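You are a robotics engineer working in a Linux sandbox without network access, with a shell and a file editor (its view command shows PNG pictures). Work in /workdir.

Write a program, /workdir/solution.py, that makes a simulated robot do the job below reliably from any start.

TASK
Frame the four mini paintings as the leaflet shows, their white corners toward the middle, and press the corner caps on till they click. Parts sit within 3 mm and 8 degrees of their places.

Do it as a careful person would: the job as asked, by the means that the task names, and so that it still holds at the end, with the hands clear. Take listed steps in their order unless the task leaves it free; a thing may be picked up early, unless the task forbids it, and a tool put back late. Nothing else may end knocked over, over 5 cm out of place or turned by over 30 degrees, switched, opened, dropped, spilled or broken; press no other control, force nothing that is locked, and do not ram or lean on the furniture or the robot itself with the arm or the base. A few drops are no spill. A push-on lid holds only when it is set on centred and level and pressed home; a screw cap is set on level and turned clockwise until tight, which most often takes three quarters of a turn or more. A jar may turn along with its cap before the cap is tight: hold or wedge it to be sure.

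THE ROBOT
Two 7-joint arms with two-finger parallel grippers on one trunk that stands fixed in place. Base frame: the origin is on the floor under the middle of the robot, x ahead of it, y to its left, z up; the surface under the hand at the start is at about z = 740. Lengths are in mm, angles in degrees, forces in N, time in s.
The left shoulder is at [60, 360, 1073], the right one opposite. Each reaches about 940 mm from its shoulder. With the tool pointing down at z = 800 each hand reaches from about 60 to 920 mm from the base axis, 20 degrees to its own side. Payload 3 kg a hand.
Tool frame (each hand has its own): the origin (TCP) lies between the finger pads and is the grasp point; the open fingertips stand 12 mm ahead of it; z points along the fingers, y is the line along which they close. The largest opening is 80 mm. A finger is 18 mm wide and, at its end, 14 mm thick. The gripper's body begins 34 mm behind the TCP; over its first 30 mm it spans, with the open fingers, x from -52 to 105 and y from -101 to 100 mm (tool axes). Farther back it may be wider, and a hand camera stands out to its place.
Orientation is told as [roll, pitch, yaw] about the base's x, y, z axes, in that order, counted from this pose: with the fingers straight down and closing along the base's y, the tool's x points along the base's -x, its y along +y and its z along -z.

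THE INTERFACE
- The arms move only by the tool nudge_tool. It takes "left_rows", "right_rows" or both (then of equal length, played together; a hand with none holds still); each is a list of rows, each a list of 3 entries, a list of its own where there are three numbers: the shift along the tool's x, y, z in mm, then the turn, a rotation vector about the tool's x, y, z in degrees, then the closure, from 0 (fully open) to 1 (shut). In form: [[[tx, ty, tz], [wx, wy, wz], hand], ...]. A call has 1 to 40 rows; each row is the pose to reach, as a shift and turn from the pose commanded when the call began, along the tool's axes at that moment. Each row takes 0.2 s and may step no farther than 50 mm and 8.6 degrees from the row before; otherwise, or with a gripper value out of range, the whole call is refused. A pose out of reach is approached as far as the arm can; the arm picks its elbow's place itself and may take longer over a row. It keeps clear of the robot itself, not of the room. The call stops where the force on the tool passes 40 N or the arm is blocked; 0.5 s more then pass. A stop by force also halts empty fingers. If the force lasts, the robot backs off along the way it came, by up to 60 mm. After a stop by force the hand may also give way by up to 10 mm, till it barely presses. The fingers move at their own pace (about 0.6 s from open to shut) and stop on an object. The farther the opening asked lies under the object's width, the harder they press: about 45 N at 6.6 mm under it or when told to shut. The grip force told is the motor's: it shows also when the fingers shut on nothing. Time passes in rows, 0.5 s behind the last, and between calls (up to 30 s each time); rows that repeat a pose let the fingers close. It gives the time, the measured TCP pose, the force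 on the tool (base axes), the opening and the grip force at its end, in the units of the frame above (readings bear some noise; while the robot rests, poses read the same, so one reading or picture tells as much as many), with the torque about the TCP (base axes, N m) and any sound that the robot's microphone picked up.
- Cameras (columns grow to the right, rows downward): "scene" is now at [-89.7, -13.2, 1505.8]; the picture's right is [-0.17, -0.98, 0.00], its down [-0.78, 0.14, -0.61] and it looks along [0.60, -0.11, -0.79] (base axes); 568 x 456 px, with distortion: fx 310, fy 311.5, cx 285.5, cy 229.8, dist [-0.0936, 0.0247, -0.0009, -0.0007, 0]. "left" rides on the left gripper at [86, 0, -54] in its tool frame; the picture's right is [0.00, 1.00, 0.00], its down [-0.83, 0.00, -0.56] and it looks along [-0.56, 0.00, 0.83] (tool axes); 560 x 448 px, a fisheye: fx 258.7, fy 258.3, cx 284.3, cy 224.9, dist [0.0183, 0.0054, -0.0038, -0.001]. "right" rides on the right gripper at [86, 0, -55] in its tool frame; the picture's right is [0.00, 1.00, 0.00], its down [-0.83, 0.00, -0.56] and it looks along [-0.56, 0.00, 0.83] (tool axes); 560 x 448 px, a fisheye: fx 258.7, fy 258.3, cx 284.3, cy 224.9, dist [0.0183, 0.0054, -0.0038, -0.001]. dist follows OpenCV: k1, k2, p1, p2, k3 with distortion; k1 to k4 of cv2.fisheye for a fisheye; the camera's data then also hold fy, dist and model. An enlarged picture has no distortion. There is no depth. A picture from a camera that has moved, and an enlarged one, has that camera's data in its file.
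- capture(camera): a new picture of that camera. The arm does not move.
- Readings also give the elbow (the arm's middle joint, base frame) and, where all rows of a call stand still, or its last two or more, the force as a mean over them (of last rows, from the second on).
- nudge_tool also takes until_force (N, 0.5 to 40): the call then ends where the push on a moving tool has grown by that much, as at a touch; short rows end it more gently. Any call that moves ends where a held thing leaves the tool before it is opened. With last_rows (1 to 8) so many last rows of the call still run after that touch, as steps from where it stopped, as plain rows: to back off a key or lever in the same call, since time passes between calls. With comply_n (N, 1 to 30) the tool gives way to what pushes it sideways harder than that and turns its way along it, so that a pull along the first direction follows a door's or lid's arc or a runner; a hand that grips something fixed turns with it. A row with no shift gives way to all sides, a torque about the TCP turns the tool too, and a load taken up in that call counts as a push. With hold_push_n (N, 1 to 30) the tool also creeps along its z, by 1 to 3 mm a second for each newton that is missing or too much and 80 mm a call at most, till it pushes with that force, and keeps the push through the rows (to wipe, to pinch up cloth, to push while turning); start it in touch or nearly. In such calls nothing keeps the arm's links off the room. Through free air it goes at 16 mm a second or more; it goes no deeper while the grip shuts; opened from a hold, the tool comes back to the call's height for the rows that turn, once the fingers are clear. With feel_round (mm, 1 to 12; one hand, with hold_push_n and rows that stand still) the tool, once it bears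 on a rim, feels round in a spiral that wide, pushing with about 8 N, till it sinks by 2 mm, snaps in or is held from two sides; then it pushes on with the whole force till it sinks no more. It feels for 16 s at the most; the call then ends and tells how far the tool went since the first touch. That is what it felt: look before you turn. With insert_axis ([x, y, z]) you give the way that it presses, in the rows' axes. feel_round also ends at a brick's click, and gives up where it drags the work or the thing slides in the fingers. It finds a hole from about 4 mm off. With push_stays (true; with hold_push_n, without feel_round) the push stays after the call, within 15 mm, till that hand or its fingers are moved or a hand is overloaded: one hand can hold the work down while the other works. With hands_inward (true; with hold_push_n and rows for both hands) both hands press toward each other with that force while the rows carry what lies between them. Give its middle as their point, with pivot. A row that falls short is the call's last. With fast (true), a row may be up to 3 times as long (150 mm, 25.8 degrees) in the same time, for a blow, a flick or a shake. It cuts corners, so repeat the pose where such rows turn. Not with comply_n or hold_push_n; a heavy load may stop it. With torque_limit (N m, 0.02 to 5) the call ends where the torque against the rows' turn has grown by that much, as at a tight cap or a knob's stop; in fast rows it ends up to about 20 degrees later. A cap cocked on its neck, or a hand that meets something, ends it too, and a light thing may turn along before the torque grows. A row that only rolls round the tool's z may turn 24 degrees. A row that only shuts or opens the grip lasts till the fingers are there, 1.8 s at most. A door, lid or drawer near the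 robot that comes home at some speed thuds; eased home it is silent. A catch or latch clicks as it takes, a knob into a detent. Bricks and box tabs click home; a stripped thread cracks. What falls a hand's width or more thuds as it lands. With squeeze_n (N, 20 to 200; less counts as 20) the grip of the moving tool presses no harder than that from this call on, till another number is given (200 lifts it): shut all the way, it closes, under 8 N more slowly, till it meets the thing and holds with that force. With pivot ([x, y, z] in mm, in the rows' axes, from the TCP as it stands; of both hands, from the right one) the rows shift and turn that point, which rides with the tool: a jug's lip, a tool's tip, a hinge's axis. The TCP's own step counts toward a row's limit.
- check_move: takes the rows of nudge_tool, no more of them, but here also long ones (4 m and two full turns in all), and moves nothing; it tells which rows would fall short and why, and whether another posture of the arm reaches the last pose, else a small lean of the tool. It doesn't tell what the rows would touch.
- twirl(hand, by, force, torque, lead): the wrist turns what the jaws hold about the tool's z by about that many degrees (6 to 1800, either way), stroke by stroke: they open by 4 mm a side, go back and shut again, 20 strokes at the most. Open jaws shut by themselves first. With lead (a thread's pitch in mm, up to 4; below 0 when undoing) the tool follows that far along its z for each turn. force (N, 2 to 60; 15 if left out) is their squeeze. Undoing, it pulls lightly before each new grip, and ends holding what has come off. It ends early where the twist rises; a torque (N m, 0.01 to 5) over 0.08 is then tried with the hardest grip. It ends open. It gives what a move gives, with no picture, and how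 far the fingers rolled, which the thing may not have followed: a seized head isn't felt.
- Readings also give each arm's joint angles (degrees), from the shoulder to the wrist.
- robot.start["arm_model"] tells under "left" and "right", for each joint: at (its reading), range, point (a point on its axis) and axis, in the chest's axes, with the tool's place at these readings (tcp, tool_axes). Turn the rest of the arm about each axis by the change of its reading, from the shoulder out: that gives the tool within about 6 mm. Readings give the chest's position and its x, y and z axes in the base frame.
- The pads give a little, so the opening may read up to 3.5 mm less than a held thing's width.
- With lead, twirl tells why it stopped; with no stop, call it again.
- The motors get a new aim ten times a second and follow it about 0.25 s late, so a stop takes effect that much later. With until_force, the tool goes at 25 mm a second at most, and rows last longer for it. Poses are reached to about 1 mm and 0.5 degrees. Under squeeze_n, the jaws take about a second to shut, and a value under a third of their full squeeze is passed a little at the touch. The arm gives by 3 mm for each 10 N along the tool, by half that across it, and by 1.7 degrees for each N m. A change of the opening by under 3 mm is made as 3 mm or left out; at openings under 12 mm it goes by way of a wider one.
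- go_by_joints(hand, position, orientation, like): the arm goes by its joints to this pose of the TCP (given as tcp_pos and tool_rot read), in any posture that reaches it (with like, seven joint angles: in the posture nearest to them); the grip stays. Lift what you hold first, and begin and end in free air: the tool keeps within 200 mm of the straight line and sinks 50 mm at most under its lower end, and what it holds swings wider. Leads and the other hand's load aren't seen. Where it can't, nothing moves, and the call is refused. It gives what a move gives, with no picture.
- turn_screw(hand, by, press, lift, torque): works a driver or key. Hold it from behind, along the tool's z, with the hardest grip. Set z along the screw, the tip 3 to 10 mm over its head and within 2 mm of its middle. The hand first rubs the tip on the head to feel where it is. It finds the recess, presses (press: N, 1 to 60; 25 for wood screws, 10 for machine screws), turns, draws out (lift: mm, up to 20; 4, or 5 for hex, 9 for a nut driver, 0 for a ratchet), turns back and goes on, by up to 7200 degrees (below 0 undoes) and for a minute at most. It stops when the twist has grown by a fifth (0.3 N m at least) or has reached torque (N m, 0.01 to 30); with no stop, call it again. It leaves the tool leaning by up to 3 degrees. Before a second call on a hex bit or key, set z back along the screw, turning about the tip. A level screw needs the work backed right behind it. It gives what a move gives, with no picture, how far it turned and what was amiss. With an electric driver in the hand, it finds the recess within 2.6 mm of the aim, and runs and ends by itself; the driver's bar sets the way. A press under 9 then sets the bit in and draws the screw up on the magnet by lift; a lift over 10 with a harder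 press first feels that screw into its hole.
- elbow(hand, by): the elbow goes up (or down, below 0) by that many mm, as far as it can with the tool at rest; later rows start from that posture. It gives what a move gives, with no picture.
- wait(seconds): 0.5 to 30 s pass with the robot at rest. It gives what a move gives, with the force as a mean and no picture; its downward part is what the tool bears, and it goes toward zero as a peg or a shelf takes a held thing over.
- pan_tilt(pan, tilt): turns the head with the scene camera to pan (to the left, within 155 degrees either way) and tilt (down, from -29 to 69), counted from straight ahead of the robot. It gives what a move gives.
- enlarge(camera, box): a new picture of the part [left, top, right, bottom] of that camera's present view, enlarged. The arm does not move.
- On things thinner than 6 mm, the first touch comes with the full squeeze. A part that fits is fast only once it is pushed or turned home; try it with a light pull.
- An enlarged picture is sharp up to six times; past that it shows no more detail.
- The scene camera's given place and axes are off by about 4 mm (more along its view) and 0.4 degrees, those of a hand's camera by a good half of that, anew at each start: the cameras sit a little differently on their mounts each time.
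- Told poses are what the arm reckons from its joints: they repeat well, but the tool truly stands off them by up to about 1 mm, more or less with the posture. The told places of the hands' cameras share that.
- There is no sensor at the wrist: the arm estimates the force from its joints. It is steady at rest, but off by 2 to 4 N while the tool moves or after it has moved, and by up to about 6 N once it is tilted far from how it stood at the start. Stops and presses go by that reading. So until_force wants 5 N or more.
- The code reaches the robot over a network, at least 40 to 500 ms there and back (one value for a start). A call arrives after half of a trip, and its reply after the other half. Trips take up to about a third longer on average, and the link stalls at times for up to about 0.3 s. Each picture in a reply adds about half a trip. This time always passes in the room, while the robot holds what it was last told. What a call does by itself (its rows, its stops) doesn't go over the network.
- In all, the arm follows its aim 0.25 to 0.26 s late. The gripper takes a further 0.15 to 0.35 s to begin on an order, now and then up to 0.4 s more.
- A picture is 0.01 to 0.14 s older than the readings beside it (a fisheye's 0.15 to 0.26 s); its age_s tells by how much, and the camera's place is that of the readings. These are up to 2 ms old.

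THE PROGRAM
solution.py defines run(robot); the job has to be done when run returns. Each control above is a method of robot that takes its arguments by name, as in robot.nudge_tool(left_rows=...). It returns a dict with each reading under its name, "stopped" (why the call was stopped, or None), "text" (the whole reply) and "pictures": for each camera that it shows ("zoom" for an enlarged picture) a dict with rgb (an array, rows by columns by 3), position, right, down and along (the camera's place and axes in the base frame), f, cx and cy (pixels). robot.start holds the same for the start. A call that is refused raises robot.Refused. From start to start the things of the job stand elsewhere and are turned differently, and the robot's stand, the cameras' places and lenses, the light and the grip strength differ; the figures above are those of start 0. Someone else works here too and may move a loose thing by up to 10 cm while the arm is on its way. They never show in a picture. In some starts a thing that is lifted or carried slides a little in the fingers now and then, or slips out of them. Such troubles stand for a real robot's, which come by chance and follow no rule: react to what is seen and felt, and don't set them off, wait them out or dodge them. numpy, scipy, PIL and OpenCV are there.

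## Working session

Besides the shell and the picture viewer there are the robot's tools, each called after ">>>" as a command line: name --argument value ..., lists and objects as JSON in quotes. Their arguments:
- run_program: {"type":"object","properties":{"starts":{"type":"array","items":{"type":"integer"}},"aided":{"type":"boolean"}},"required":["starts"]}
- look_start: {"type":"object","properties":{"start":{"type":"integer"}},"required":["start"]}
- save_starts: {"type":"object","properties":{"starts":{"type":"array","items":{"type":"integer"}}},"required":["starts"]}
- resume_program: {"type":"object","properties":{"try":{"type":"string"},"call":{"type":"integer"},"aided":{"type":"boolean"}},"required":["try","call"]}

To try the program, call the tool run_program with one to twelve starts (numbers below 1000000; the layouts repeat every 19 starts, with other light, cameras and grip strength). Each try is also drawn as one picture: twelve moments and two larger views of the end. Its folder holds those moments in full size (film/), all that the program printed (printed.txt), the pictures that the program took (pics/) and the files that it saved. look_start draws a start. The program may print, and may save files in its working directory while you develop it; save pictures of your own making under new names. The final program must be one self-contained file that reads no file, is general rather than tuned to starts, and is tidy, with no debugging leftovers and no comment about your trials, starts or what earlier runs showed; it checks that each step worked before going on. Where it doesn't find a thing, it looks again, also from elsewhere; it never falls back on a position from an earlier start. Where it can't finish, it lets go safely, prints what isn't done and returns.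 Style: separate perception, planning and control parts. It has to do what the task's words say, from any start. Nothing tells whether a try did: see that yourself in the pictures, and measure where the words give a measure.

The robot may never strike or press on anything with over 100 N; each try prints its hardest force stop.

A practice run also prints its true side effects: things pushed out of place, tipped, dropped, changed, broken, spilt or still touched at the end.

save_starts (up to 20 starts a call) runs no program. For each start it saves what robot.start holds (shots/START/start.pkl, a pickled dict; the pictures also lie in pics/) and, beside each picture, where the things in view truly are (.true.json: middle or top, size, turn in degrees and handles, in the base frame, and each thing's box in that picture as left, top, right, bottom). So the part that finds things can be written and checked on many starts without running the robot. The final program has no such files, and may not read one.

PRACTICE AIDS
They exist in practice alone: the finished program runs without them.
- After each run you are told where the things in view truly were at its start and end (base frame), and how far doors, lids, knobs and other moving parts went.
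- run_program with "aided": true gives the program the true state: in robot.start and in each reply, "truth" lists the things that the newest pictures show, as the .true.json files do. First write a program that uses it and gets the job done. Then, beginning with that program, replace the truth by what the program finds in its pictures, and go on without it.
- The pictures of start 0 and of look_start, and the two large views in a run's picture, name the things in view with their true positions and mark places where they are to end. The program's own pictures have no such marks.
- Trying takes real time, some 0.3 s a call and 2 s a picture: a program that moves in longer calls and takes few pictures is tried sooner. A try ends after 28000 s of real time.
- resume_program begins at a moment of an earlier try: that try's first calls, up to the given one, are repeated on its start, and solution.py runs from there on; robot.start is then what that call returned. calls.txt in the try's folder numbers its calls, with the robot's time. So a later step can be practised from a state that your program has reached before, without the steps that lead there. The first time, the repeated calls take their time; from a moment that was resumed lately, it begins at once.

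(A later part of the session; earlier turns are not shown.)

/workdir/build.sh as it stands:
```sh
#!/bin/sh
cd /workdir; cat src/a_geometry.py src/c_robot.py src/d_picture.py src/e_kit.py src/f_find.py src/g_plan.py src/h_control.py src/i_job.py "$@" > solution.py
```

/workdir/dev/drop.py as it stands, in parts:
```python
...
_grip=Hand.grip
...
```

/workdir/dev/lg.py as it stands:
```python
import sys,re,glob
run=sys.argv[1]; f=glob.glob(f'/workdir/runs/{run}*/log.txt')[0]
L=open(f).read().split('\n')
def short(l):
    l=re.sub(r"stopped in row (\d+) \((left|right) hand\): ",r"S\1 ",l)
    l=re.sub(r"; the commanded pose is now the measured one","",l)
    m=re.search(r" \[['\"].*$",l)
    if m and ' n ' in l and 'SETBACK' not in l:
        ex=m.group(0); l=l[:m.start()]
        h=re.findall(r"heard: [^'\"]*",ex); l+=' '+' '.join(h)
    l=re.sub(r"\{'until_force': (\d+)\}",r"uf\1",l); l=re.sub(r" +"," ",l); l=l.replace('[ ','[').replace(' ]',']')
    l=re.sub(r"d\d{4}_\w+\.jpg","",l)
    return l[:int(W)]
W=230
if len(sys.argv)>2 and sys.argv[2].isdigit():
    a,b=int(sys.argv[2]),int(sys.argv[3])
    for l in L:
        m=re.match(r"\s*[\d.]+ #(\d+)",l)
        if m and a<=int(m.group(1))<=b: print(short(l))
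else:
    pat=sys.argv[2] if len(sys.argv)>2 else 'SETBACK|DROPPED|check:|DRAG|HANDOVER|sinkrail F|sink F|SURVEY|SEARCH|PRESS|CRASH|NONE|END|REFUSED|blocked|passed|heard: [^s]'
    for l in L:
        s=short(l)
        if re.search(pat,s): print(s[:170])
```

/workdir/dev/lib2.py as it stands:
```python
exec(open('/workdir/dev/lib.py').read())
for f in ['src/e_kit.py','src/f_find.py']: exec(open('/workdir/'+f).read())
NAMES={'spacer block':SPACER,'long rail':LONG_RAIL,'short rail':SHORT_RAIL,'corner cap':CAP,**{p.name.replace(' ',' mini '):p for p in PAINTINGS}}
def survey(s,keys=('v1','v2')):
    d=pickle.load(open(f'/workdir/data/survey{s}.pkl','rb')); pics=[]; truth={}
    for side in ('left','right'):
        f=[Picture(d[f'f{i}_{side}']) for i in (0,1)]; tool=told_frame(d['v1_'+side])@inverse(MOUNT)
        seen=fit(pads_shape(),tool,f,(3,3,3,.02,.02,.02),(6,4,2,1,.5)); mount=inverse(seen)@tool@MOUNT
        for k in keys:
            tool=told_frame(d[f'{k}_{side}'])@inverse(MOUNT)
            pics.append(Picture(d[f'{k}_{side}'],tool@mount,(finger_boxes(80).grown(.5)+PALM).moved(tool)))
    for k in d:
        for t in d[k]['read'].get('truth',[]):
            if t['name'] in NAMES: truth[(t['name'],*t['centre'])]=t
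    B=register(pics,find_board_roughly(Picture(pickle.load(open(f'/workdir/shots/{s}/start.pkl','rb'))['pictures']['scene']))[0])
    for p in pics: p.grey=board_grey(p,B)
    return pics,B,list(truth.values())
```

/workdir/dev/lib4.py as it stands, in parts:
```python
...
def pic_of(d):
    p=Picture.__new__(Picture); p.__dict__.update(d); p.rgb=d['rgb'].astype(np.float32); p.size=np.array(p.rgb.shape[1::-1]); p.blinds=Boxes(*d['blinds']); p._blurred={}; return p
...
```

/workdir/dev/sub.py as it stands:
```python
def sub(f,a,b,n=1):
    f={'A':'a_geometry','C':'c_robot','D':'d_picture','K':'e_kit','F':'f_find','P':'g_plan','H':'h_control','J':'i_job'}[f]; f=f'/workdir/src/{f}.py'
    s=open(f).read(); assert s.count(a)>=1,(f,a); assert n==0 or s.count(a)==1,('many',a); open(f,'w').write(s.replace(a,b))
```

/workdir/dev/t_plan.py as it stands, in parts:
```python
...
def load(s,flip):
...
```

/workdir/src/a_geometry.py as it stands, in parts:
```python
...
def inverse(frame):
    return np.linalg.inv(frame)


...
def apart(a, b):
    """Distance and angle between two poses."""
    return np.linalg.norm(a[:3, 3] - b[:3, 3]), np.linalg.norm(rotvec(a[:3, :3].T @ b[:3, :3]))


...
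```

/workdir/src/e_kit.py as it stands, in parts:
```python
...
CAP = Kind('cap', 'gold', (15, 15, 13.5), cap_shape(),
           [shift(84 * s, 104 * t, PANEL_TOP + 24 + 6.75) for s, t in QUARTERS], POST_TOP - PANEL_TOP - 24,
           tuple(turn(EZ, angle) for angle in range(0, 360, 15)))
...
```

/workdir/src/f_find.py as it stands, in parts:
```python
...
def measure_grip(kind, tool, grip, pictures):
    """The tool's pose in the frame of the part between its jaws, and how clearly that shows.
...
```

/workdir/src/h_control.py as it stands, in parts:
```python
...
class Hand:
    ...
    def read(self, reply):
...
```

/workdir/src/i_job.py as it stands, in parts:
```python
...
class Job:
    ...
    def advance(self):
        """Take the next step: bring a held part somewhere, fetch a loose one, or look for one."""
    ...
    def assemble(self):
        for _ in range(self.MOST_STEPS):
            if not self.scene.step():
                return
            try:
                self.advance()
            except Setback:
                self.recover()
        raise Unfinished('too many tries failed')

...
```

```bash
cd /workdir && python3 dev/lg.py 015_start38 "SETBACK|DROPPED|SURVEY|SEARCH|found|HANDOVER|PLACED" | sed -n 30,90p; python3 dev/lg.py 015_start42 410 425
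```

```text
 257.0 #203 PLACED pink painting [34. -44. 25.] y-90 t0
 291.9 #228 PLACED gold painting [-34. 44. 25.] y-90 t0
 306.5 #235 SEARCH NEAR
 306.5 #236 found teal painting 0.50 [96.8 -73.7 27.2] y104 t141 | true teal mini painting d[-2.3 -0.4 -0.3] y-80.0 t59
 310.5 #239 found teal painting 0.47 [93.3 -73.2 11.3] y100 t167 | true teal mini painting d[-5.9 0.6 -16.3] y-80.0 t59
 317.1 #242 found teal painting 0.56 [99.1 -71.9 26.8] y-80 t60 | true teal mini painting d[0.1 1.2 -0.8] y-80.0 t59
 317.1 #242 SETBACK the part is not where it was ['assemble', 'advance', 'fetch', 'inspect']
 377.4 #287 PLACED teal painting [34. 44. 25.] y-90 t0
 408.5 #313 PLACED blue painting [-34. -44. 25.] y-90 t0
 424.7 #328 DROPPED long rail [31.5 126.2 76.1] y-50 t1
 425.9 #329 SETBACK the part has slipped ['fit_in', 'travel', 'follow_route', 'go', 'check_load']
 427.5 #330 SEARCH NEAR
 427.5 #331 found long rail 0.20 [26.1 182.1 11.1] y150 t73 | true long rail d[-5.2 5.7 -2.3] y-29.0 t107
 432.1 #334 found long rail 0.67 [31.8 177.6 13.3] y151 t107 | true long rail d[0.5 1.2 -0.7] y-29.0 t107
 470.4 #362 PLACED long rail [-84. 0. 21.] y-90 t0
 491.3 #375 HANDOVER
 495.0 #377 DROPPED long rail [114.6 21.1 251.] y50 t51
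 496.2 #378 SETBACK the part has slipped ['hand_over', 'travel', 'follow_route', 'go', 'check_load']
 497.8 #379 SEARCH NEAR
 497.8 #380 found long rail 0.45 [137.4 -15.1 9.1] y48 t84 | true long rail d[-0.8 -0.8 -2.7] y-132.0 t83
 503.1 #383 found long rail 0.35 [132.4 -20.5 11.] y-132 t84 | true long rail d[-5.1 -4.9 -0.7] y-132.0 t83
 510.1 #386 found long rail 0.29 [132.4 -18. 13.2] y-132 t84 | true long rail d[-4.5 -3.5 1.6] y-132.0 t83
 518.9 #389 SURVEY (250,)
 548.6 #415 found short rail 0.65 [-15.1 -270.1 12.7] y0 t0 | true short rail d[1.3 0. -1.4] y0.0 t0
 548.6 #415 found short rail 0.64 [-15. -324.9 12.7] y-0 t0 | true short rail d[1.5 0.2 -1.4] y0.0 t0
 548.6 #415 found cap 0.70 [-172.2 -112.3 6.7] y0 t0 | true corner cap d[-0.2 0.4 -2.3] y81.0 t0
 548.6 #415 found cap 0.70 [-170.2 17.8 6.8] y0 t0 | true corner cap d[0.3 -1.4 -2.3] y-80.0 t0
 548.6 #415 found cap 0.69 [-36.6 -193.1 6.8] y0 t0 | true short rail d[-20.5 77. -7.3] y0.0 t0
 548.6 #415 found cap 0.51 [-42.9 367. -11.3] y0 t0 | true corner cap d[-0.3 0.1 -2.3] y-4.0 t88
 548.6 #415 found long rail 0.56 [137.6 -14.3 11.3] y-132 t84 | true long rail d[1.2 0.3 -0.8] y-132.0 t83
 582.6 #424 SEARCH NEAR
 586.8 #428 found long rail 0.36 [137.3 -14.7 12.5] y48 t82 | true long rail d[1.1 -0.1 0.4] y-132.0 t83
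 594.6 #431 found long rail 0.58 [137.7 -14.4 11.6] y-132 t84 | true long rail d[1.2 -0.2 -0.3] y-132.0 t83
 594.6 #431 SETBACK the part is not where it was ['assemble', 'advance', 'fetch', 'inspect']
 616.7 #444 HANDOVER
 641.7 #460 DROPPED long rail [100.5 -18.6 214.2] y-132 t35
 642.9 #461 SETBACK the part has slipped ['fit_in', 'travel', 'follow_route', 'go', 'check_load']
 644.5 #462 SEARCH NEAR
 644.5 #463 found long rail 0.40 [91.1 -19.1 17.4] y72 t98 | true long rail d[-2.1 1. -2.2] y-108.0 t90
 650.4 #466 found long rail 0.57 [92. -19.9 18.1] y72 t90 | true long rail d[-0.5 1. -1.4] y-108.0 t90
 670.9 #478 HANDOVER
 710.1 #508 PLACED long rail [84. 0. 21.] y-90 t0
 738.5 #535 PLACED short rail [-0. -104. 21.] y0 t0
 768.3 #563 PLACED short rail [0. 104. 21.] y0 t0
 830.8 #607 PLACED cap [-84. 104. 39.8] y0 t0
 859.7 #632 PLACED cap [-84. -104. 39.8] y0 t0
 889.3 #654 PLACED cap [84. -104. 39.8] y0 t0
 955.1 #697 PLACED cap [84. 104. 39.7] y0 t0
 622.5 #410 r n 2 to [534.8 -48.2 822.2] err [-0.3 0.2 0.3] 0.2 F [1.0, 0.7, -0.8] gap 17.3 q [16 28 16 123 -15 31 -46] 
 623.8 #411 r n 2 to [534.8 -48.2 822.2] err [-0.3 0.1 0.3] 0.2 F [1.1, 0.8, -0.8] gap 17.3 q [16 28 16 123 -14 31 -46] 
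 625.0 #412 r n 2 to [534.8 -48.2 822.2] err [-0.3 0.1 0.3] 0.2 F [0.9, 0.8, -0.8] gap 17.3 q [16 28 16 123 -14 31 -46] 
 627.6 #413 r n 9 to [534.8 -48.2 801.7] err [-0.6 -0.1 0.2] 0.4 F [0.2, 0.4, 0.5] gap 17.3 q [17 30 16 123 -16 29 -46] uf7 
 627.6 #413 sink True [-0.6 -0.1 0.2]
 629.6 #414 r n 6 to [538.1 -48.2 801.8] err [-2.2 0.1 -0.2] 0.3 F [-4.6, 1.3, 0.6] gap 17.3 q [17 30 16 122 -16 29 -46] uf6 
 632.1 #415 r n 8 to [535.9 -48.1 783.2] err [-0.3 0. 5.3] 0.3 F [-3.4, 0.9, 0.6] gap 17.3 q [17 32 15 122 -17 28 -46] uf8 S8 TOUCH 
 632.1 #415 sinkrail True [0.8 0.1 1.3]
 633.5 #416 r n 1 to [535.6 -48.1 788.5] err [2. -0.5 -0.2] 0.6 F [-2.0, -0.6, -0.7] gap 21.6 q [17 32 15 122 -17 27 -46] 
 635.5 #417 r n 6 to [537.6 -48.6 848.3] err [0.8 0.4 0.4] 0.3 F [1.1, 0.4, -0.7] gap 21.3 q [14 25 18 123 -13 34 -48] 
 635.5 #419 seated 0.78 [-0. -0.5 1.9] [-0.4 -0.4 0.1]  | true long rail d[1. 0. 0.4] y-90.0 t0
 635.5 #419 PRESS HOME
 637.7 #420 r n 2 to [534.7 -87.4 843.8] err [0.5 0.3 -0.] 0.2 F [0.7, 0.4, -0.5] gap 0.0 q [11 22 18 128 -13 32 -52] 
 639.2 #421 r n 4 to [534.7 -87.4 811.8] err [-0.1 -0.4 -0.3] 0.1 F [-0.2, 0.2, 0.2] gap 0.0 q [13 27 16 127 -15 28 -50] 
 640.5 #422 r n 2 to [534.7 -87.4 811.8] err [-0. -0.5 -0.1] 0.2 F [-0.2, 0.2, 0.1] gap 0.0 q [13 27 16 127 -15 28 -50] 
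 641.6 #423 r n 2 to [534.7 -87.4 811.8] err [-0.1 0.6 -0.4] 0.2 F [0.4, 0.0, -0.1] gap 0.0 q [13 27 16 127 -15 28 -50] 
 644.0 #424 r n 20 to [534.7 -87.4 761.8] err [0.9 0.6 41.3] 0.1 F [0.7, 0.0, 0.5] gap 0.0 q [13 28 15 126 -16 27 -49] uf15 S8 TOUCH 
 645.4 #425 r n 3 to [537.9 -48.4 848.5] err [-0.9 -0.6 0.1] 0.5 F [0.0, 0.1, -0.5] gap 0.0 q [14 25 18 123 -13 34 -47] 
```

```bash
cd /workdir && cat > /tmp/e2.py <<'E'
exec(open('/workdir/dev/sub.py').read())
sub('J','''                self.advance()
            except Setback:
''','''                self.advance()
            except (Setback, self.robot.Refused):
''')
E
python3 /tmp/e2.py; cat dev/lib3.py | head -20; cat > dev/t_grip.py <<'E'
exec(open('/workdir/dev/lib4.py').read())
import sys,time
for f in sorted(glob.glob('/workdir/runs/015*/p*_grip.pkl')):
    name,tool,grip,pics,board,truth=pickle.load(open(f,'rb'))
    if name!='cap': continue
    t=time.process_time()
    g,s=measure_grip(CAP,tool,grip,[pic_of(p) for p in pics])
    print(f.split('runs/')[1],round(s,2),np.round(apart(inverse(g),inverse(grip)),1),round(time.process_time()-t,1))
E
./build.sh dev/dbg.py; OMP_NUM_THREADS=1 python3 dev/t_grip.py
```

```text
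exec(open('/workdir/dev/lib2.py').read())
for f in ['g_plan','h_control','i_job']: exec(open(f'/workdir/src/{f}.py').read())
class Fake:
    def __init__(s,n): s.start=pickle.load(open(f'/workdir/shots/{n}/start.pkl','rb'))
015_start38/p0599_grip.pkl 0.51 [0.9 0.2] 0.1
015_start38/p0624_grip.pkl 0.76 [0.6 0.1] 0.1
015_start38/p0648_grip.pkl 0.71 [0.7 0.1] 0.1
015_start38/p0689_grip.pkl 0.66 [0.2 0.4] 0.1
015_start39/p0425_grip.pkl 0.66 [0.7 0.1] 0.1
015_start39/p0448_grip.pkl 0.65 [1.  0.2] 0.1
015_start39/p0473_grip.pkl 0.6 [0.6 0.3] 0.1
015_start39/p0499_grip.pkl 0.74 [0.8 0.1] 0.1
015_start40/p0450_grip.pkl 0.56 [0.4 0.1] 0.1
015_start40/p0473_grip.pkl 0.56 [0.4 0.3] 0.1
015_start40/p0499_grip.pkl 0.73 [0.5 0.1] 0.1
015_start40/p0555_grip.pkl 0.52 [0.5 0.2] 0.1
015_start42/p0591_grip.pkl 0.47 [0.2 0.2] 0.4
015_start42/p0649_grip.pkl 0.84 [ 2.4 74.6] 0.1
015_start42/p0678_grip.pkl 0.47 [0.4 0.1] 0.4
015_start42/p0764_grip.pkl 0.73 [0.9 0.1] 0.1
```

>>> run_program --starts '[43,44,45,47]' --aided true

```text
start 43: the program ran to its end; ended at 1150 s after 704 calls; force stops 0; side effects: none; picture: runs/016_start43/film.png
truly, at the start (base frame, mm): spacer block middle [550.0, 249.0, 768.0], turned 5.0 degrees; teal mini painting middle [526.0, -308.0, 761.0], turned 54.0 degrees; spacer block middle [449.0, -184.0, 768.0], turned 172.0 degrees; pink mini painting middle [711.0, 266.0, 766.0], turned -105.0 degrees; spacer block middle [427.0, 291.0, 768.0], turned 32.0 degrees; blue mini painting middle [719.0, -123.0, 766.0], turned 4.0 degrees; spacer block middle [717.0, -221.0, 768.0], turned -119.0 degrees; gold mini painting middle [615.0, 260.0, 766.0], turned -90.0 degrees; long rail middle [585.0, 340.0, 770.0], turned 0.0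 degrees; short rail middle [585.0, -200.0, 770.0], turned 0.0 degrees; long rail middle [583.0, 443.0, 766.0], turned 21.0 degrees; short rail middle [682.0, -322.0, 749.0], turned -176.0 degrees; corner cap middle [475.0, 145.0, 765.0], turned 100.0 degrees; corner cap middle [741.0, 158.0, 765.0], turned 75.0 degrees; corner cap middle [416.0, -62.0, 747.0], turned -23.0 degrees; corner cap middle [441.0, -97.0, 765.0], turned 52.0 degrees
truly, at the end (base frame, mm): teal mini painting middle [634.0, 115.0, 783.0], turned -91.0 degrees; pink mini painting middle [635.0, 25.0, 783.0], turned -90.0 degrees; blue mini painting middle [566.0, 27.0, 783.0], turned -90.0 degrees; gold mini painting middle [567.0, 114.0, 783.0], turned -90.0 degrees; long rail middle [516.0, 70.0, 779.0], turned -90.0 degrees; short rail middle [600.0, -34.0, 779.0], turned 0.0 degrees; long rail middle [685.0, 70.0, 779.0], turned -90.0 degrees; short rail middle [600.0, 175.0, 779.0], turned 0.0 degrees; corner cap middle [517.0, 174.0, 798.0], turned 101.0 degrees; corner cap middle [517.0, -34.0, 798.0], turned 67.0 degrees; corner cap middle [685.0, 174.0, 798.0], turned -24.0 degrees; corner cap middle [685.0, -34.0, 798.0], turned 67.0 degrees; red long-sleeved shirt middle [562.0, 724.0, 765.0], its own corners (two of the hem, then the upper outer ends) [[614.0, 640.0, 743.0], [569.0, 845.0, 742.0], [544.0, 769.0, 743.0], [584.0, 694.0, 748.0]], the middle of its top edge [483.0, 740.0, 747.0], 16% lying open; folded teal painting shirt middle [830.0, 715.0, 771.0], turned -89.0 degrees; folded teal painting shirt middle [840.0, 719.0, 750.0], turned -91.0 degrees
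placed 16 setbacks 7 clock 1149.8

start 44: the program ran to its end; ended at 901 s after 553 calls; force stops 0; side effects: none; picture: runs/016_start44/film.png
truly, at the start (base frame, mm): spacer block middle [631.0, 141.0, 768.0], turned 154.0 degrees; teal mini painting middle [715.0, -220.0, 766.0], turned 90.0 degrees; spacer block middle [753.0, -373.0, 768.0], turned -85.0 degrees; pink mini painting middle [800.0, 160.0, 766.0], turned 90.0 degrees; spacer block middle [545.0, -112.0, 768.0], turned -49.0 degrees; blue mini painting middle [808.0, -277.0, 766.0], turned 104.0 degrees; spacer block middle [549.0, -200.0, 768.0], turned -90.0 degrees; gold mini painting middle [715.0, 160.0, 766.0], turned -90.0 degrees; long rail middle [685.0, 240.0, 770.0], turned 0.0 degrees; short rail middle [602.0, -287.0, 770.0], turned -4.0 degrees; long rail middle [685.0, 295.0, 770.0], turned 0.0 degrees; short rail middle [614.0, -407.0, 766.0], turned -44.0 degrees; corner cap middle [539.0, 239.0, 765.0], turned 176.0 degrees; corner cap middle [563.0, 86.0, 765.0], turned 155.0 degrees; corner cap middle [518.0, -55.0, 747.0], turned -89.0 degrees; corner cap middle [514.0, 64.0, 747.0], turned 148.0 degrees
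truly, at the end (base frame, mm): teal mini painting middle [734.0, 14.0, 783.0], turned -90.0 degrees; pink mini painting middle [734.0, -74.0, 783.0], turned -91.0 degrees; blue mini painting middle [667.0, -73.0, 783.0], turned -90.0 degrees; gold mini painting middle [666.0, 13.0, 783.0], turned -89.0 degrees; long rail middle [616.0, -30.0, 779.0], turned -90.0 degrees; short rail middle [701.0, -135.0, 779.0], turned 0.0 degrees; long rail middle [785.0, -30.0, 779.0], turned 90.0 degrees; short rail middle [700.0, 74.0, 779.0], turned 0.0 degrees; corner cap middle [616.0, -135.0, 798.0], turned 153.0 degrees; corner cap middle [616.0, 73.0, 798.0], turned 156.0 degrees; corner cap middle [784.0, -134.0, 798.0], turned -53.0 degrees; corner cap middle [784.0, 74.0, 798.0], turned 150.0 degrees; red long-sleeved shirt middle [662.0, 624.0, 765.0], its own corners (two of the hem, then the upper outer ends) [[714.0, 540.0, 743.0], [669.0, 745.0, 742.0], [644.0, 669.0, 743.0], [684.0, 594.0, 748.0]], the middle of its top edge [583.0, 640.0, 747.0], 16% lying open
placed 16 setbacks 2 clock 901.0

start 45: the program ran to its end; ended at 781 s after 524 calls; force stops 0; side effects: none; picture: runs/016_start45/film.png
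truly, at the start (base frame, mm): spacer block middle [438.0, 210.0, 768.0], turned -87.0 degrees; teal mini painting middle [515.0, -170.0, 766.0], turned 90.0 degrees; spacer block middle [561.0, -314.0, 768.0], turned 11.0 degrees; pink mini painting middle [634.0, 231.0, 766.0], turned -83.0 degrees; spacer block middle [552.0, 242.0, 768.0], turned -1.0 degrees; blue mini painting middle [618.0, -164.0, 766.0], turned -94.0 degrees; spacer block middle [370.0, -170.0, 768.0], turned -85.0 degrees; gold mini painting middle [350.0, 113.0, 766.0], turned -166.0 degrees; long rail middle [485.0, 290.0, 770.0], turned 0.0 degrees; short rail middle [457.0, -239.0, 770.0], turned 179.0 degrees; long rail middle [469.0, 378.0, 770.0], turned -174.0 degrees; short rail middle [422.0, -364.0, 749.0], turned 10.0 degrees; corner cap middle [386.0, -9.0, 765.0], turned 95.0 degrees; corner cap middle [359.0, 251.0, 765.0], turned -69.0 degrees; corner cap middle [417.0, -122.0, 765.0], turned 167.0 degrees; corner cap middle [314.0, -223.0, 747.0], turned 92.0 degrees
truly, at the end (base frame, mm): teal mini painting middle [534.0, 65.0, 783.0], turned -91.0 degrees; pink mini painting middle [535.0, -23.0, 783.0], turned -91.0 degrees; blue mini painting middle [467.0, -24.0, 783.0], turned -90.0 degrees; gold mini painting middle [467.0, 63.0, 783.0], turned -90.0 degrees; long rail middle [416.0, 20.0, 779.0], turned -90.0 degrees; short rail middle [501.0, -84.0, 779.0], turned -180.0 degrees; long rail middle [585.0, 20.0, 779.0], turned 90.0 degrees; short rail middle [500.0, 125.0, 779.0], turned -180.0 degrees; corner cap middle [417.0, -84.0, 798.0], turned 95.0 degrees; corner cap middle [585.0, -84.0, 798.0], turned -169.0 degrees; corner cap middle [584.0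, 124.0, 798.0], turned -168.0 degrees; folded teal painting shirt middle [730.0, 666.0, 771.0], turned -89.0 degrees; red long-sleeved shirt middle [461.0, 674.0, 765.0], its own corners (two of the hem, then the upper outer ends) [[513.0, 590.0, 743.0], [468.0, 795.0, 742.0], [443.0, 719.0, 743.0], [484.0, 644.0, 748.0]], the middle of its top edge [383.0, 691.0, 747.0], 16% lying open; folded teal painting shirt middle [740.0, 670.0, 750.0], turned -91.0 degrees
placed 16 setbacks 2 clock 780.6

start 47: the program ran to its end; ended at 2016 s after 1206 calls; force stops 0; side effects: none; picture: runs/016_start47/film.png
truly, at the start (base frame, mm): spacer block middle [293.0, -27.0, 768.0], turned 15.0 degrees; teal mini painting middle [465.0, -120.0, 766.0], turned 90.0 degrees; spacer block middle [382.0, -313.0, 757.0], turned -11.0 degrees; pink mini painting middle [557.0, 275.0, 766.0], turned -134.0 degrees; spacer block middle [267.0, 303.0, 765.0], turned -50.0 degrees; blue mini painting middle [550.0, -120.0, 766.0], turned -90.0 degrees; spacer block middle [294.0, -205.0, 768.0], turned -167.0 degrees; gold mini painting middle [445.0, 245.0, 766.0], turned -93.0 degrees; long rail middle [435.0, 340.0, 770.0], turned 0.0 degrees; short rail middle [435.0, -200.0, 770.0], turned 0.0 degrees; long rail middle [435.0, 395.0, 770.0], turned 0.0 degrees; short rail middle [435.0, -255.0, 770.0], turned 0.0 degrees; corner cap middle [607.0, 125.0, 747.0], turned -100.0 degrees; corner cap middle [311.0, 188.0, 765.0], turned -83.0 degrees; corner cap middle [332.0, 45.0, 765.0], turned 139.0 degrees; corner cap middle [330.0, 280.0, 765.0], turned 4.0 degrees
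truly, at the end (base frame, mm): spacer block middle [293.0, -27.0, 768.0], turned 15.0 degrees; teal mini painting middle [465.0, -120.0, 766.0], turned 90.0 degrees; spacer block middle [382.0, -314.0, 750.0], turned -6.0 degrees; pink mini painting middle [557.0, 275.0, 766.0], turned -134.0 degrees; spacer block middle [264.0, 303.0, 763.0], turned -47.0 degrees; blue mini painting middle [550.0, -120.0, 766.0], turned -90.0 degrees; spacer block middle [306.0, -123.0, 768.0], turned -30.0 degrees; gold mini painting middle [445.0, 245.0, 766.0], turned -93.0 degrees; long rail middle [435.0, 340.0, 770.0], turned 0.0 degrees; short rail middle [435.0, -200.0, 770.0], turned 0.0 degrees; long rail middle [435.0, 395.0, 770.0], turned 0.0 degrees; short rail middle [435.0, -255.0, 770.0], turned 0.0 degrees; corner cap middle [388.0, -123.0, 765.0], turned -10.0 degrees; corner cap middle [311.0, 188.0, 765.0], turned -83.0 degrees; corner cap middle [332.0, 45.0, 765.0], turned 139.0 degrees; corner cap middle [330.0, 280.0, 765.0], turned 4.0 degrees
Not finished: too many tries failed. Not fitted: 4 x spacer, 1 x teal painting, 1 x pink painting, 1 x gold painting, 1 x blue painting, 2 x long rail, 2 x short rail, 4 x cap.
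placed 0 setbacks 208 clock 2015.7
```

```bash
cd /workdir; python3 dev/lg.py 016_start47 0 110 | cut -c1-200 | grep -v " n [0-9]* to .* gap 80" | head -90
```

```text
 0.0 #0 SURVEY (300,)
 3.2 #2 r n 9 to [600.1 -430. 1078.] err [-0.4 0.3 0.3] 0.0 F [-0.7, -0.2, 0.1] gap 79.9 q [0 -1 -7 118 0 62 -7] 
 5.7 #4 l n 9 to [433.7 223.7 971.5] err [-0.2 -0.3 -0.1] 0.3 F [-0.1, 0.8, 2.3] gap 79.9 q [11 0 9 132 0 78 0] 
 7.4 #9 l n 3 to [490.7 245.4 968.5] err [-0.3 0.2 0.2] 0.3 F [-1.2, -0.3, 0.2] gap 79.9 q [8 -1 7 134 -1 62 -4] 
 10.4 #14 l n 9 to [488.3 465.2 969.1] err [0.4 -0.1 0.1] 0.0 F [-0.2, 0.2, 0.8] gap 79.9 q [-5 -2 -7 135 -4 62 -10] 
 11.9 #17 l n 3 to [437.5 465.2 969.] err [0.8 -0.5 0.5] 0.1 F [1.0, 0.9, 1.5] gap 79.9 q [-6 -1 -7 133 -6 77 -10] 
 14.6 #20 l n 9 to [599.9 590. 1078.] err [0.5 0.5 -0.5] 0.2 F [-0.6, -1.0, 0.3] gap 79.9 q [-12 7 -12 109 2 64 -24] 
 18.3 #22 r n 15 to [346.5 -47.2 972.7] err [-0.1 0.4 -0.1] 0.1 F [-0.6, -1.4, 1.9] gap 79.9 q [28 4 22 127 -6 79 -7] 
 21.3 #27 r n 9 to [486.5 -81. 973.4] err [0.3 -0.6 -0.] 0.2 F [-0.7, -1.1, 0.7] gap 79.9 q [19 8 13 121 2 66 12] 
 24.2 #32 r n 9 to [484.5 -300.6 973.4] err [-0.2 0. 0.3] 0.1 F [-0.3, -0.3, 1.3] gap 79.9 q [6 -4 1 137 2 62 6] 
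 25.7 #35 r n 3 to [435. -300.6 974.2] err [0.3 -0.5 -0.4] 0.1 F [0.0, -0.5, 0.1] gap 79.9 q [6 -3 1 135 4 78 5] 
 25.7 #36 found blue painting 0.74 [100.3 -190.3 8.1] y-90 t0 | true blue mini painting d[1.2 -1.1 -1.6] y-90.0 t0
 25.7 #36 found teal painting 0.70 [14.8 -190.3 8.1] y90 t0 | true teal mini painting d[0.6 -1. -1.6] y90.0 t0
 25.7 #36 found short rail 0.66 [-15.3 -270.2 12.6] y-0 t0 | true short rail d[0.4 -0.9 -1.] y0.0 t0
 25.7 #36 found short rail 0.53 [-15.4 -325.3 12.8] y-0 t0 | true short rail d[0.2 -1. -0.9] y0.0 t0
 25.7 #36 found spacer 0.72 [-156.6 -275.1 10.5] y13 t0 | true spacer block d[0.2 -0.6 -1.2] y-167.0 t0
 25.7 #36 found spacer 0.71 [-69. -383.8 0.] y168 t36 | true spacer block d[-0.4 -1.5 -0.7] y-11.0 t35
 25.7 #36 found cap 0.53 [162.7 43.9 -11.2] y-0 t0 | true corner cap d[6.9 -12.1 -1.9] y-100.0 t0
 25.7 #36 found cap 0.45 [-125.5 202.2 6.7] y-0 t0 | true corner cap d[-4.1 -8.4 -1.9] y4.0 t0
 25.7 #36 found cap 0.43 [-118.6 -29.7 6.7] y-0 t0 | true corner cap d[0.5 -5.3 -1.9] y139.0 t0
 25.7 #36 found cap 0.42 [-143.6 109.3 6.8] y-0 t0 | true corner cap d[-3.2 -9.2 -1.9] y-83.0 t0
 25.7 #36 found spacer 0.56 [-157.3 -97.2 10.4] y14 t1 | true spacer block d[0.7 -0.6 -1.3] y15.0 t0
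 25.7 #36 found gold painting 0.51 [-9.5 169.2 18.5] y-93 t3 | true gold mini painting d[-3.1 -6.5 8.9] y-93.0 t0
 25.7 #36 found long rail 0.46 [-19.4 263.2 22.9] y1 t1 | true long rail d[-2.9 -7.5 9.2] y0.0 t0
 25.7 #36 found pink painting 0.40 [101.6 199.8 18.9] y-134 t2 | true pink mini painting d[-3.9 -6.1 9.2] y-134.0 t0
 25.7 #36 found long rail 0.35 [-17.9 315.3 12.2] y-0 t0 | true long rail d[-1.3 -10.4 -1.5] y0.0 t0
 25.7 #36 found spacer 0.33 [-189.4 223.6 6.6] y128 t31 | true spacer block d[-4.9 -9.8 -2.1] y-50.0 t33
 25.7 #36 board [451.2 69.3 756.3] -0.09 mounts [array([-3. , -3. , -2.7]), array([2. , 0.3, 1.5])]
 25.7 #36 FETCH cap [162.7 43.9 -11.2] y-0 t0
 25.7 #36 first r c5.9 p-0 r0 w15/35 g[-0. 0. 7.7] down [-62. -192. 6.8] y90 t0
 60.1 #38 r n 15 to [613.9 112.9 822.8] err [1. -0.4 -0.4] 0.2 F [0.1, -0.6, 0.1] gap 35.3 q [34 50 8 80 -8 50 40] 
 60.1 #39 anchor [-1. 0.8 -0.]
 60.1 #40 examine 0.77 [157.7 55.4 -9.7] y-0 t0 moved [-5. 11.6 1.5]  | true corner cap d[1. 0.1 -0.4] y-100.0 t0
 60.1 #40 first r c5.7 p10 r0 w15/35 g[1.6 0. 9.1] down [-62. -192. 6.8] y-0 t0
 63.7 #42 r n 3 to [609.6 125.1 783.7] err [0.5 -0.3 -0.3] 0.3 F [-0.6, -0.7, 0.6] gap 35.3 q [34 60 10 66 -3 61 41] 
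 63.7 #43 examine 0.72 [157.6 55.4 -10.] y-0 t0 moved [-0.1 -0. -0.2]  | true corner cap d[0.9 0.1 -0.7] y-100.0 t0
 63.7 #43 first r c5.1 p5 r0 w15/35 g[0.7 0. 7.7] down [-62. -192. 7.] y90 t0
 67.0 #44 r n 2 to [608.6 125.1 778.1] err [0.1 0.4 0.7] 0.3 F [-0.5, 0.7, 0.8] gap 35.3 q [35 58 8 72 -5 54 43] 
 68.0 #45 r n 2 to [608.6 125.1 778.1] err [0. 0.2 -0.4] 0.3 F [-0.6, 0.5, 1.2] gap 35.3 q [35 58 8 72 -5 54 43] 
 69.0 #46 r n 2 to [608.6 125.1 778.1] err [0. -0.7 -0.7] 0.2 F [-0.5, 0.5, 1.1] gap 35.3 q [35 58 8 73 -5 54 43] 
 71.6 #47 r n 10 to [608.6 125.1 754.1] err [0.6 0. -0.2] 0.2 F [-0.4, 0.1, 0.8] gap 35.3 q [35 61 8 71 -5 52 43] uf8 
 73.3 #48 r n 1 to [608.8 125.1 754.] err [0.4 0. 0.1] 0.2 F [-0.3, 0.1, 0.8] gap 14.0 q [35 61 8 71 -5 52 43] {'squeeze_n': 30} 
 74.9 #49 r n 5 to [609. 125.1 784.] err [-0.2 0. -0.3] 0.0 F [-0.9, 0.0, -0.1] gap 14.0 q [35 57 8 73 -5 54 43] 
 74.9 #49 next r c4.8 p5 r0 w15/15 g[1.3 0. 7.6] down [-62. -192. 7.1] y90 t0
 74.9 #49 SETDOWN
 78.8 #51 r n 16 to [387.6 -120.4 793.] err [0.5 -0.3 0.6] 0.3 F [-0.1, 0.2, 0.0] gap 14.0 q [15 16 18 151 -28 19 -32] 
 81.6 #52 r n 10 to [387.6 -120.4 770.] err [0.3 -0.2 2.1] 0.3 F [-0.3, -0.2, 0.7] gap 14.0 q [17 20 14 149 -33 16 -28] uf6 S10 TOUCH 
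 82.8 #53 r n 1 to [387.9 -120.6 772.1] err [0. 0. -0.1] 0.0 F [-0.4, -0.3, 0.8] gap 27.4 q [17 20 14 149 -33 16 -28] 
 84.6 #54 r n 6 to [387.9 -120.6 817.1] err [-0.3 0.2 0.2] 0.4 F [-0.1, -0.8, 0.1] gap 27.4 q [12 11 22 152 -22 22 -35] 
 84.6 #54 FETCH spacer [-156.6 -275.1 10.5] y12 t0
 84.6 #54 first l c2.4 p0 r0 w32/52 g[0. 0. 8.] fit [-34. -44. 19.] y90 t0
 88.4 #56 r n 15 to [600.1 -439.9 1076.3] err [-1.6 0.1 1.] 0.3 F [0.4, 0.8, 0.4] gap 27.4 q [-10 -1 2 119 0 62 -38] 
 95.1 #58 l n 28 to [292.8 -204.6 844.8] err [0.9 -0.6 1.] 0.4 F [1.1, -1.2, 0.5] gap 51.8 q [37 34 31 113 -27 40 -82] 
 95.1 #59 anchor [0. 0. 0.]
 95.1 #60 examine 0.81 [-152.3 -267.6 17.7] y14 t0 moved [4.3 7.5 7.2]  | true spacer block d[3.2 7.9 6.] y-167.0 t0
 95.1 #60 first l c1.1 p-0 r0 w32/52 g[-8.5 0. 8.] fit [-34. -44. 19.] y90 t0
 96.6 #62 l n 2 to [288.9 -199. 810.] err [-0. 0.4 0.6] 0.3 F [-0.7, -1.1, 1.6] gap 51.8 q [39 37 29 114 -29 36 -80] 
 96.6 #63 examine 0.81 [-152.3 -267.4 17.2] y13 t0 moved [-0.1 0.1 -0.6]  | true spacer block d[3.1 8.1 5.5] y-167.0 t0
 96.6 #63 first l c1.1 p-0 r0 w32/52 g[-8.5 0. 8.] fit [-34. -44. 19.] y90 t0
 98.0 #64 l n 2 to [288.9 -198.8 805.5] err [-0.1 -0.2 -0.1] 0.1 F [-1.4, -1.1, 1.7] gap 51.8 q [39 38 29 114 -29 36 -80] 
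 100.6 #65 l n 10 to [288.9 -198.8 781.5] err [-0.2 -0.4 -0.2] 0.1 F [-1.8, -1.0, 1.8] gap 51.8 q [40 40 27 113 -31 34 -79] uf8 
 102.2 #66 l n 1 to [288.8 -199. 781.4] err [-0.1 0.1 0.2] 0.1 F [-1.1, -0.9, 1.5] gap 31.7 q [40 40 27 113 -31 34 -79] {'squeeze_n': 30} 
 103.7 #67 l n 5 to [288.8 -199. 811.5] err [-0.1 -0. 0.] 0.1 F [1.4, -0.2, 1.0] gap 31.7 q [38 37 29 114 -29 37 -80] 
 103.7 #67 next l c0.5 p-0 r0 w32/32 g[-8.7 0. 7.8] fit [-34. -44. 19.] y90 t0
 107.2 #69 l n 14 to [416. 17.5 809.1] err [1.1 -0.2 0.8] 0.3 F [-0.1, -0.5, -0.4] gap 31.7 q [29 21 14 138 -13 23 -37] 
 107.2 #71 grip 0.28 slid [-0.4 0.1 -0.4] [0.2 -0.4 -0.1] | true spacer block d[1.2 4.7 5.5] y-90.0 t0
 107.2 #71 sight board [-0.9 -0.8 2.9] target [-1.1 -0.3 3.4] sup 0.38 
 108.8 #72 l n 2 to [414.9 17.2 801.5] err [0. -0.9 0.4] 0.2 F [1.1, -1.8, 1.3] gap 31.7 q [29 22 13 138 -13 21 -37] 
 109.8 #73 l n 2 to [414.9 17.2 801.5] err [0. -0.8 0.4] 0.2 F [1.2, -1.6, 1.2] gap 31.7 q [29 22 13 138 -13 21 -37] 
 111.0 #74 l n 2 to [414.9 17.2 801.5] err [0. -0.5 0.5] 0.3 F [0.6, 0.5, 2.7] gap 31.7 q [29 22 13 138 -13 22 -37] 
 112.1 #75 l n 8 to [414.9 17.2 782.5] err [-0.3 -0.3 19.7] 0.2 F [0.1, 0.4, 0.5] gap 31.7 q [29 22 13 138 -13 22 -37] uf7 S3 TOUCH 
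 117.5 #76 l n 3 to [414.6 16.9 802.2] err [1.7 3.9 -12.2] 0.4 F [1.9, 1.2, 0.6] gap 31.7 q [29 24 12 138 -14 20 -37] {'hold_push_n': 10, 'feel_round': 3} S3 it sank and bears again, or is held from t
 118.6 #77 l n 4 to [416.3 20.8 782.5] err [0. 0. 7.5] 0.0 F [1.7, 1.1, 0.6] gap 31.7 q [29 24 12 138 -14 20 -37] uf7 S3 TOUCH 
 118.6 #77 sink False [1.4 3.6 3.5]
 120.2 #78 l n 5 to [416.3 20.8 812.5] err [-0.3 0.5 -0.2] 0.0 F [0.2, 0.1, -1.5] gap 31.7 q [28 20 14 138 -13 22 -38] 
 120.2 #78 next l c0.1 p-0 r0 w32/32 g[-8.7 0. 7.8] fit [-34. -44. 19.] y90 t0
 121.2 #80 l n 2 to [414.9 16.8 812.] err [0.4 -0.1 0.2] 0.4 F [0.0, 0.4, -0.7] gap 31.7 q [28 20 14 138 -13 22 -38] 
 121.2 #82 grip 0.28 slid [-0.5 0.1 -0.4] [0.2 -0.4 -0.1] | true spacer block d[0.5 3.9 5.7] y-90.0 t0
 121.2 #82 sight board [0. 0.1 0.1] target [0.3 0.1 0.5] sup 0.34 
 122.9 #83 l n 2 to [415.2 17. 801.5] err [0.4 -0.5 0.6] 0.1 F [-0.6, -0.2, 3.0] gap 31.7 q [29 22 14 137 -14 22 -36] 
 123.9 #84 l n 2 to [415.2 17. 801.5] err [0.3 -0.5 0.6] 0.1 F [0.5, -0.9, 2.3] gap 31.7 q [29 22 14 137 -14 22 -36] 
 124.9 #85 l n 2 to [415.2 17. 801.5] err [0.2 -0.5 0.6] 0.1 F [0.3, -1.0, 2.6] gap 31.7 q [29 22 14 137 -14 22 -36] 
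 126.0 #86 l n 8 to [415.2 17. 782.5] err [-0. 0. 19.6] 0.1 F [-0.5, -0.2, 1.5] gap 31.7 q [28 22 14 137 -14 22 -37] uf7 S3 TOUCH 
 131.2 #87 l n 3 to [415.2 17. 802.1] err [0.9 3.9 -12.] 0.5 F [1.4, -1.6, 0.0] gap 31.7 q [29 24 13 138 -15 20 -36] {'hold_push_n': 10, 'feel_round': 3} S3 it sank and bears again, or is held from tw
 132.3 #88 l n 4 to [416.1 20.9 782.5] err [0. 0. 7.6] 0.1 F [1.1, -1.8, -0.3] gap 31.7 q [29 24 13 138 -15 20 -36] uf7 S3 TOUCH 
 132.3 #88 sink False [0.9 3.9 3.6]
 133.9 #89 l n 5 to [416.1 20.9 812.5] err [-0.2 -0.1 -0.5] 0.0 F [0.9, -1.6, -0.6] gap 31.7 q [27 20 15 138 -13 22 -38] 
 133.9 #89 next l c0.1 p-0 r0 w32/32 g[-8.7 0. 7.8] fit [-34. -44. 19.] y90 t0
 135.0 #91 l n 2 to [415. 16.9 812.1] err [0.5 0. -0.4] 0.3 F [0.7, -0.9, -0.6] gap 31.7 q [28 20 15 138 -13 22 -37] 
 135.0 #93 grip 0.28 slid [-0.5 0.1 -0.4] [0.2 -0.4 -0.1] | true spacer block d[0.6 4.1 5.2] y-90.0 t0
```

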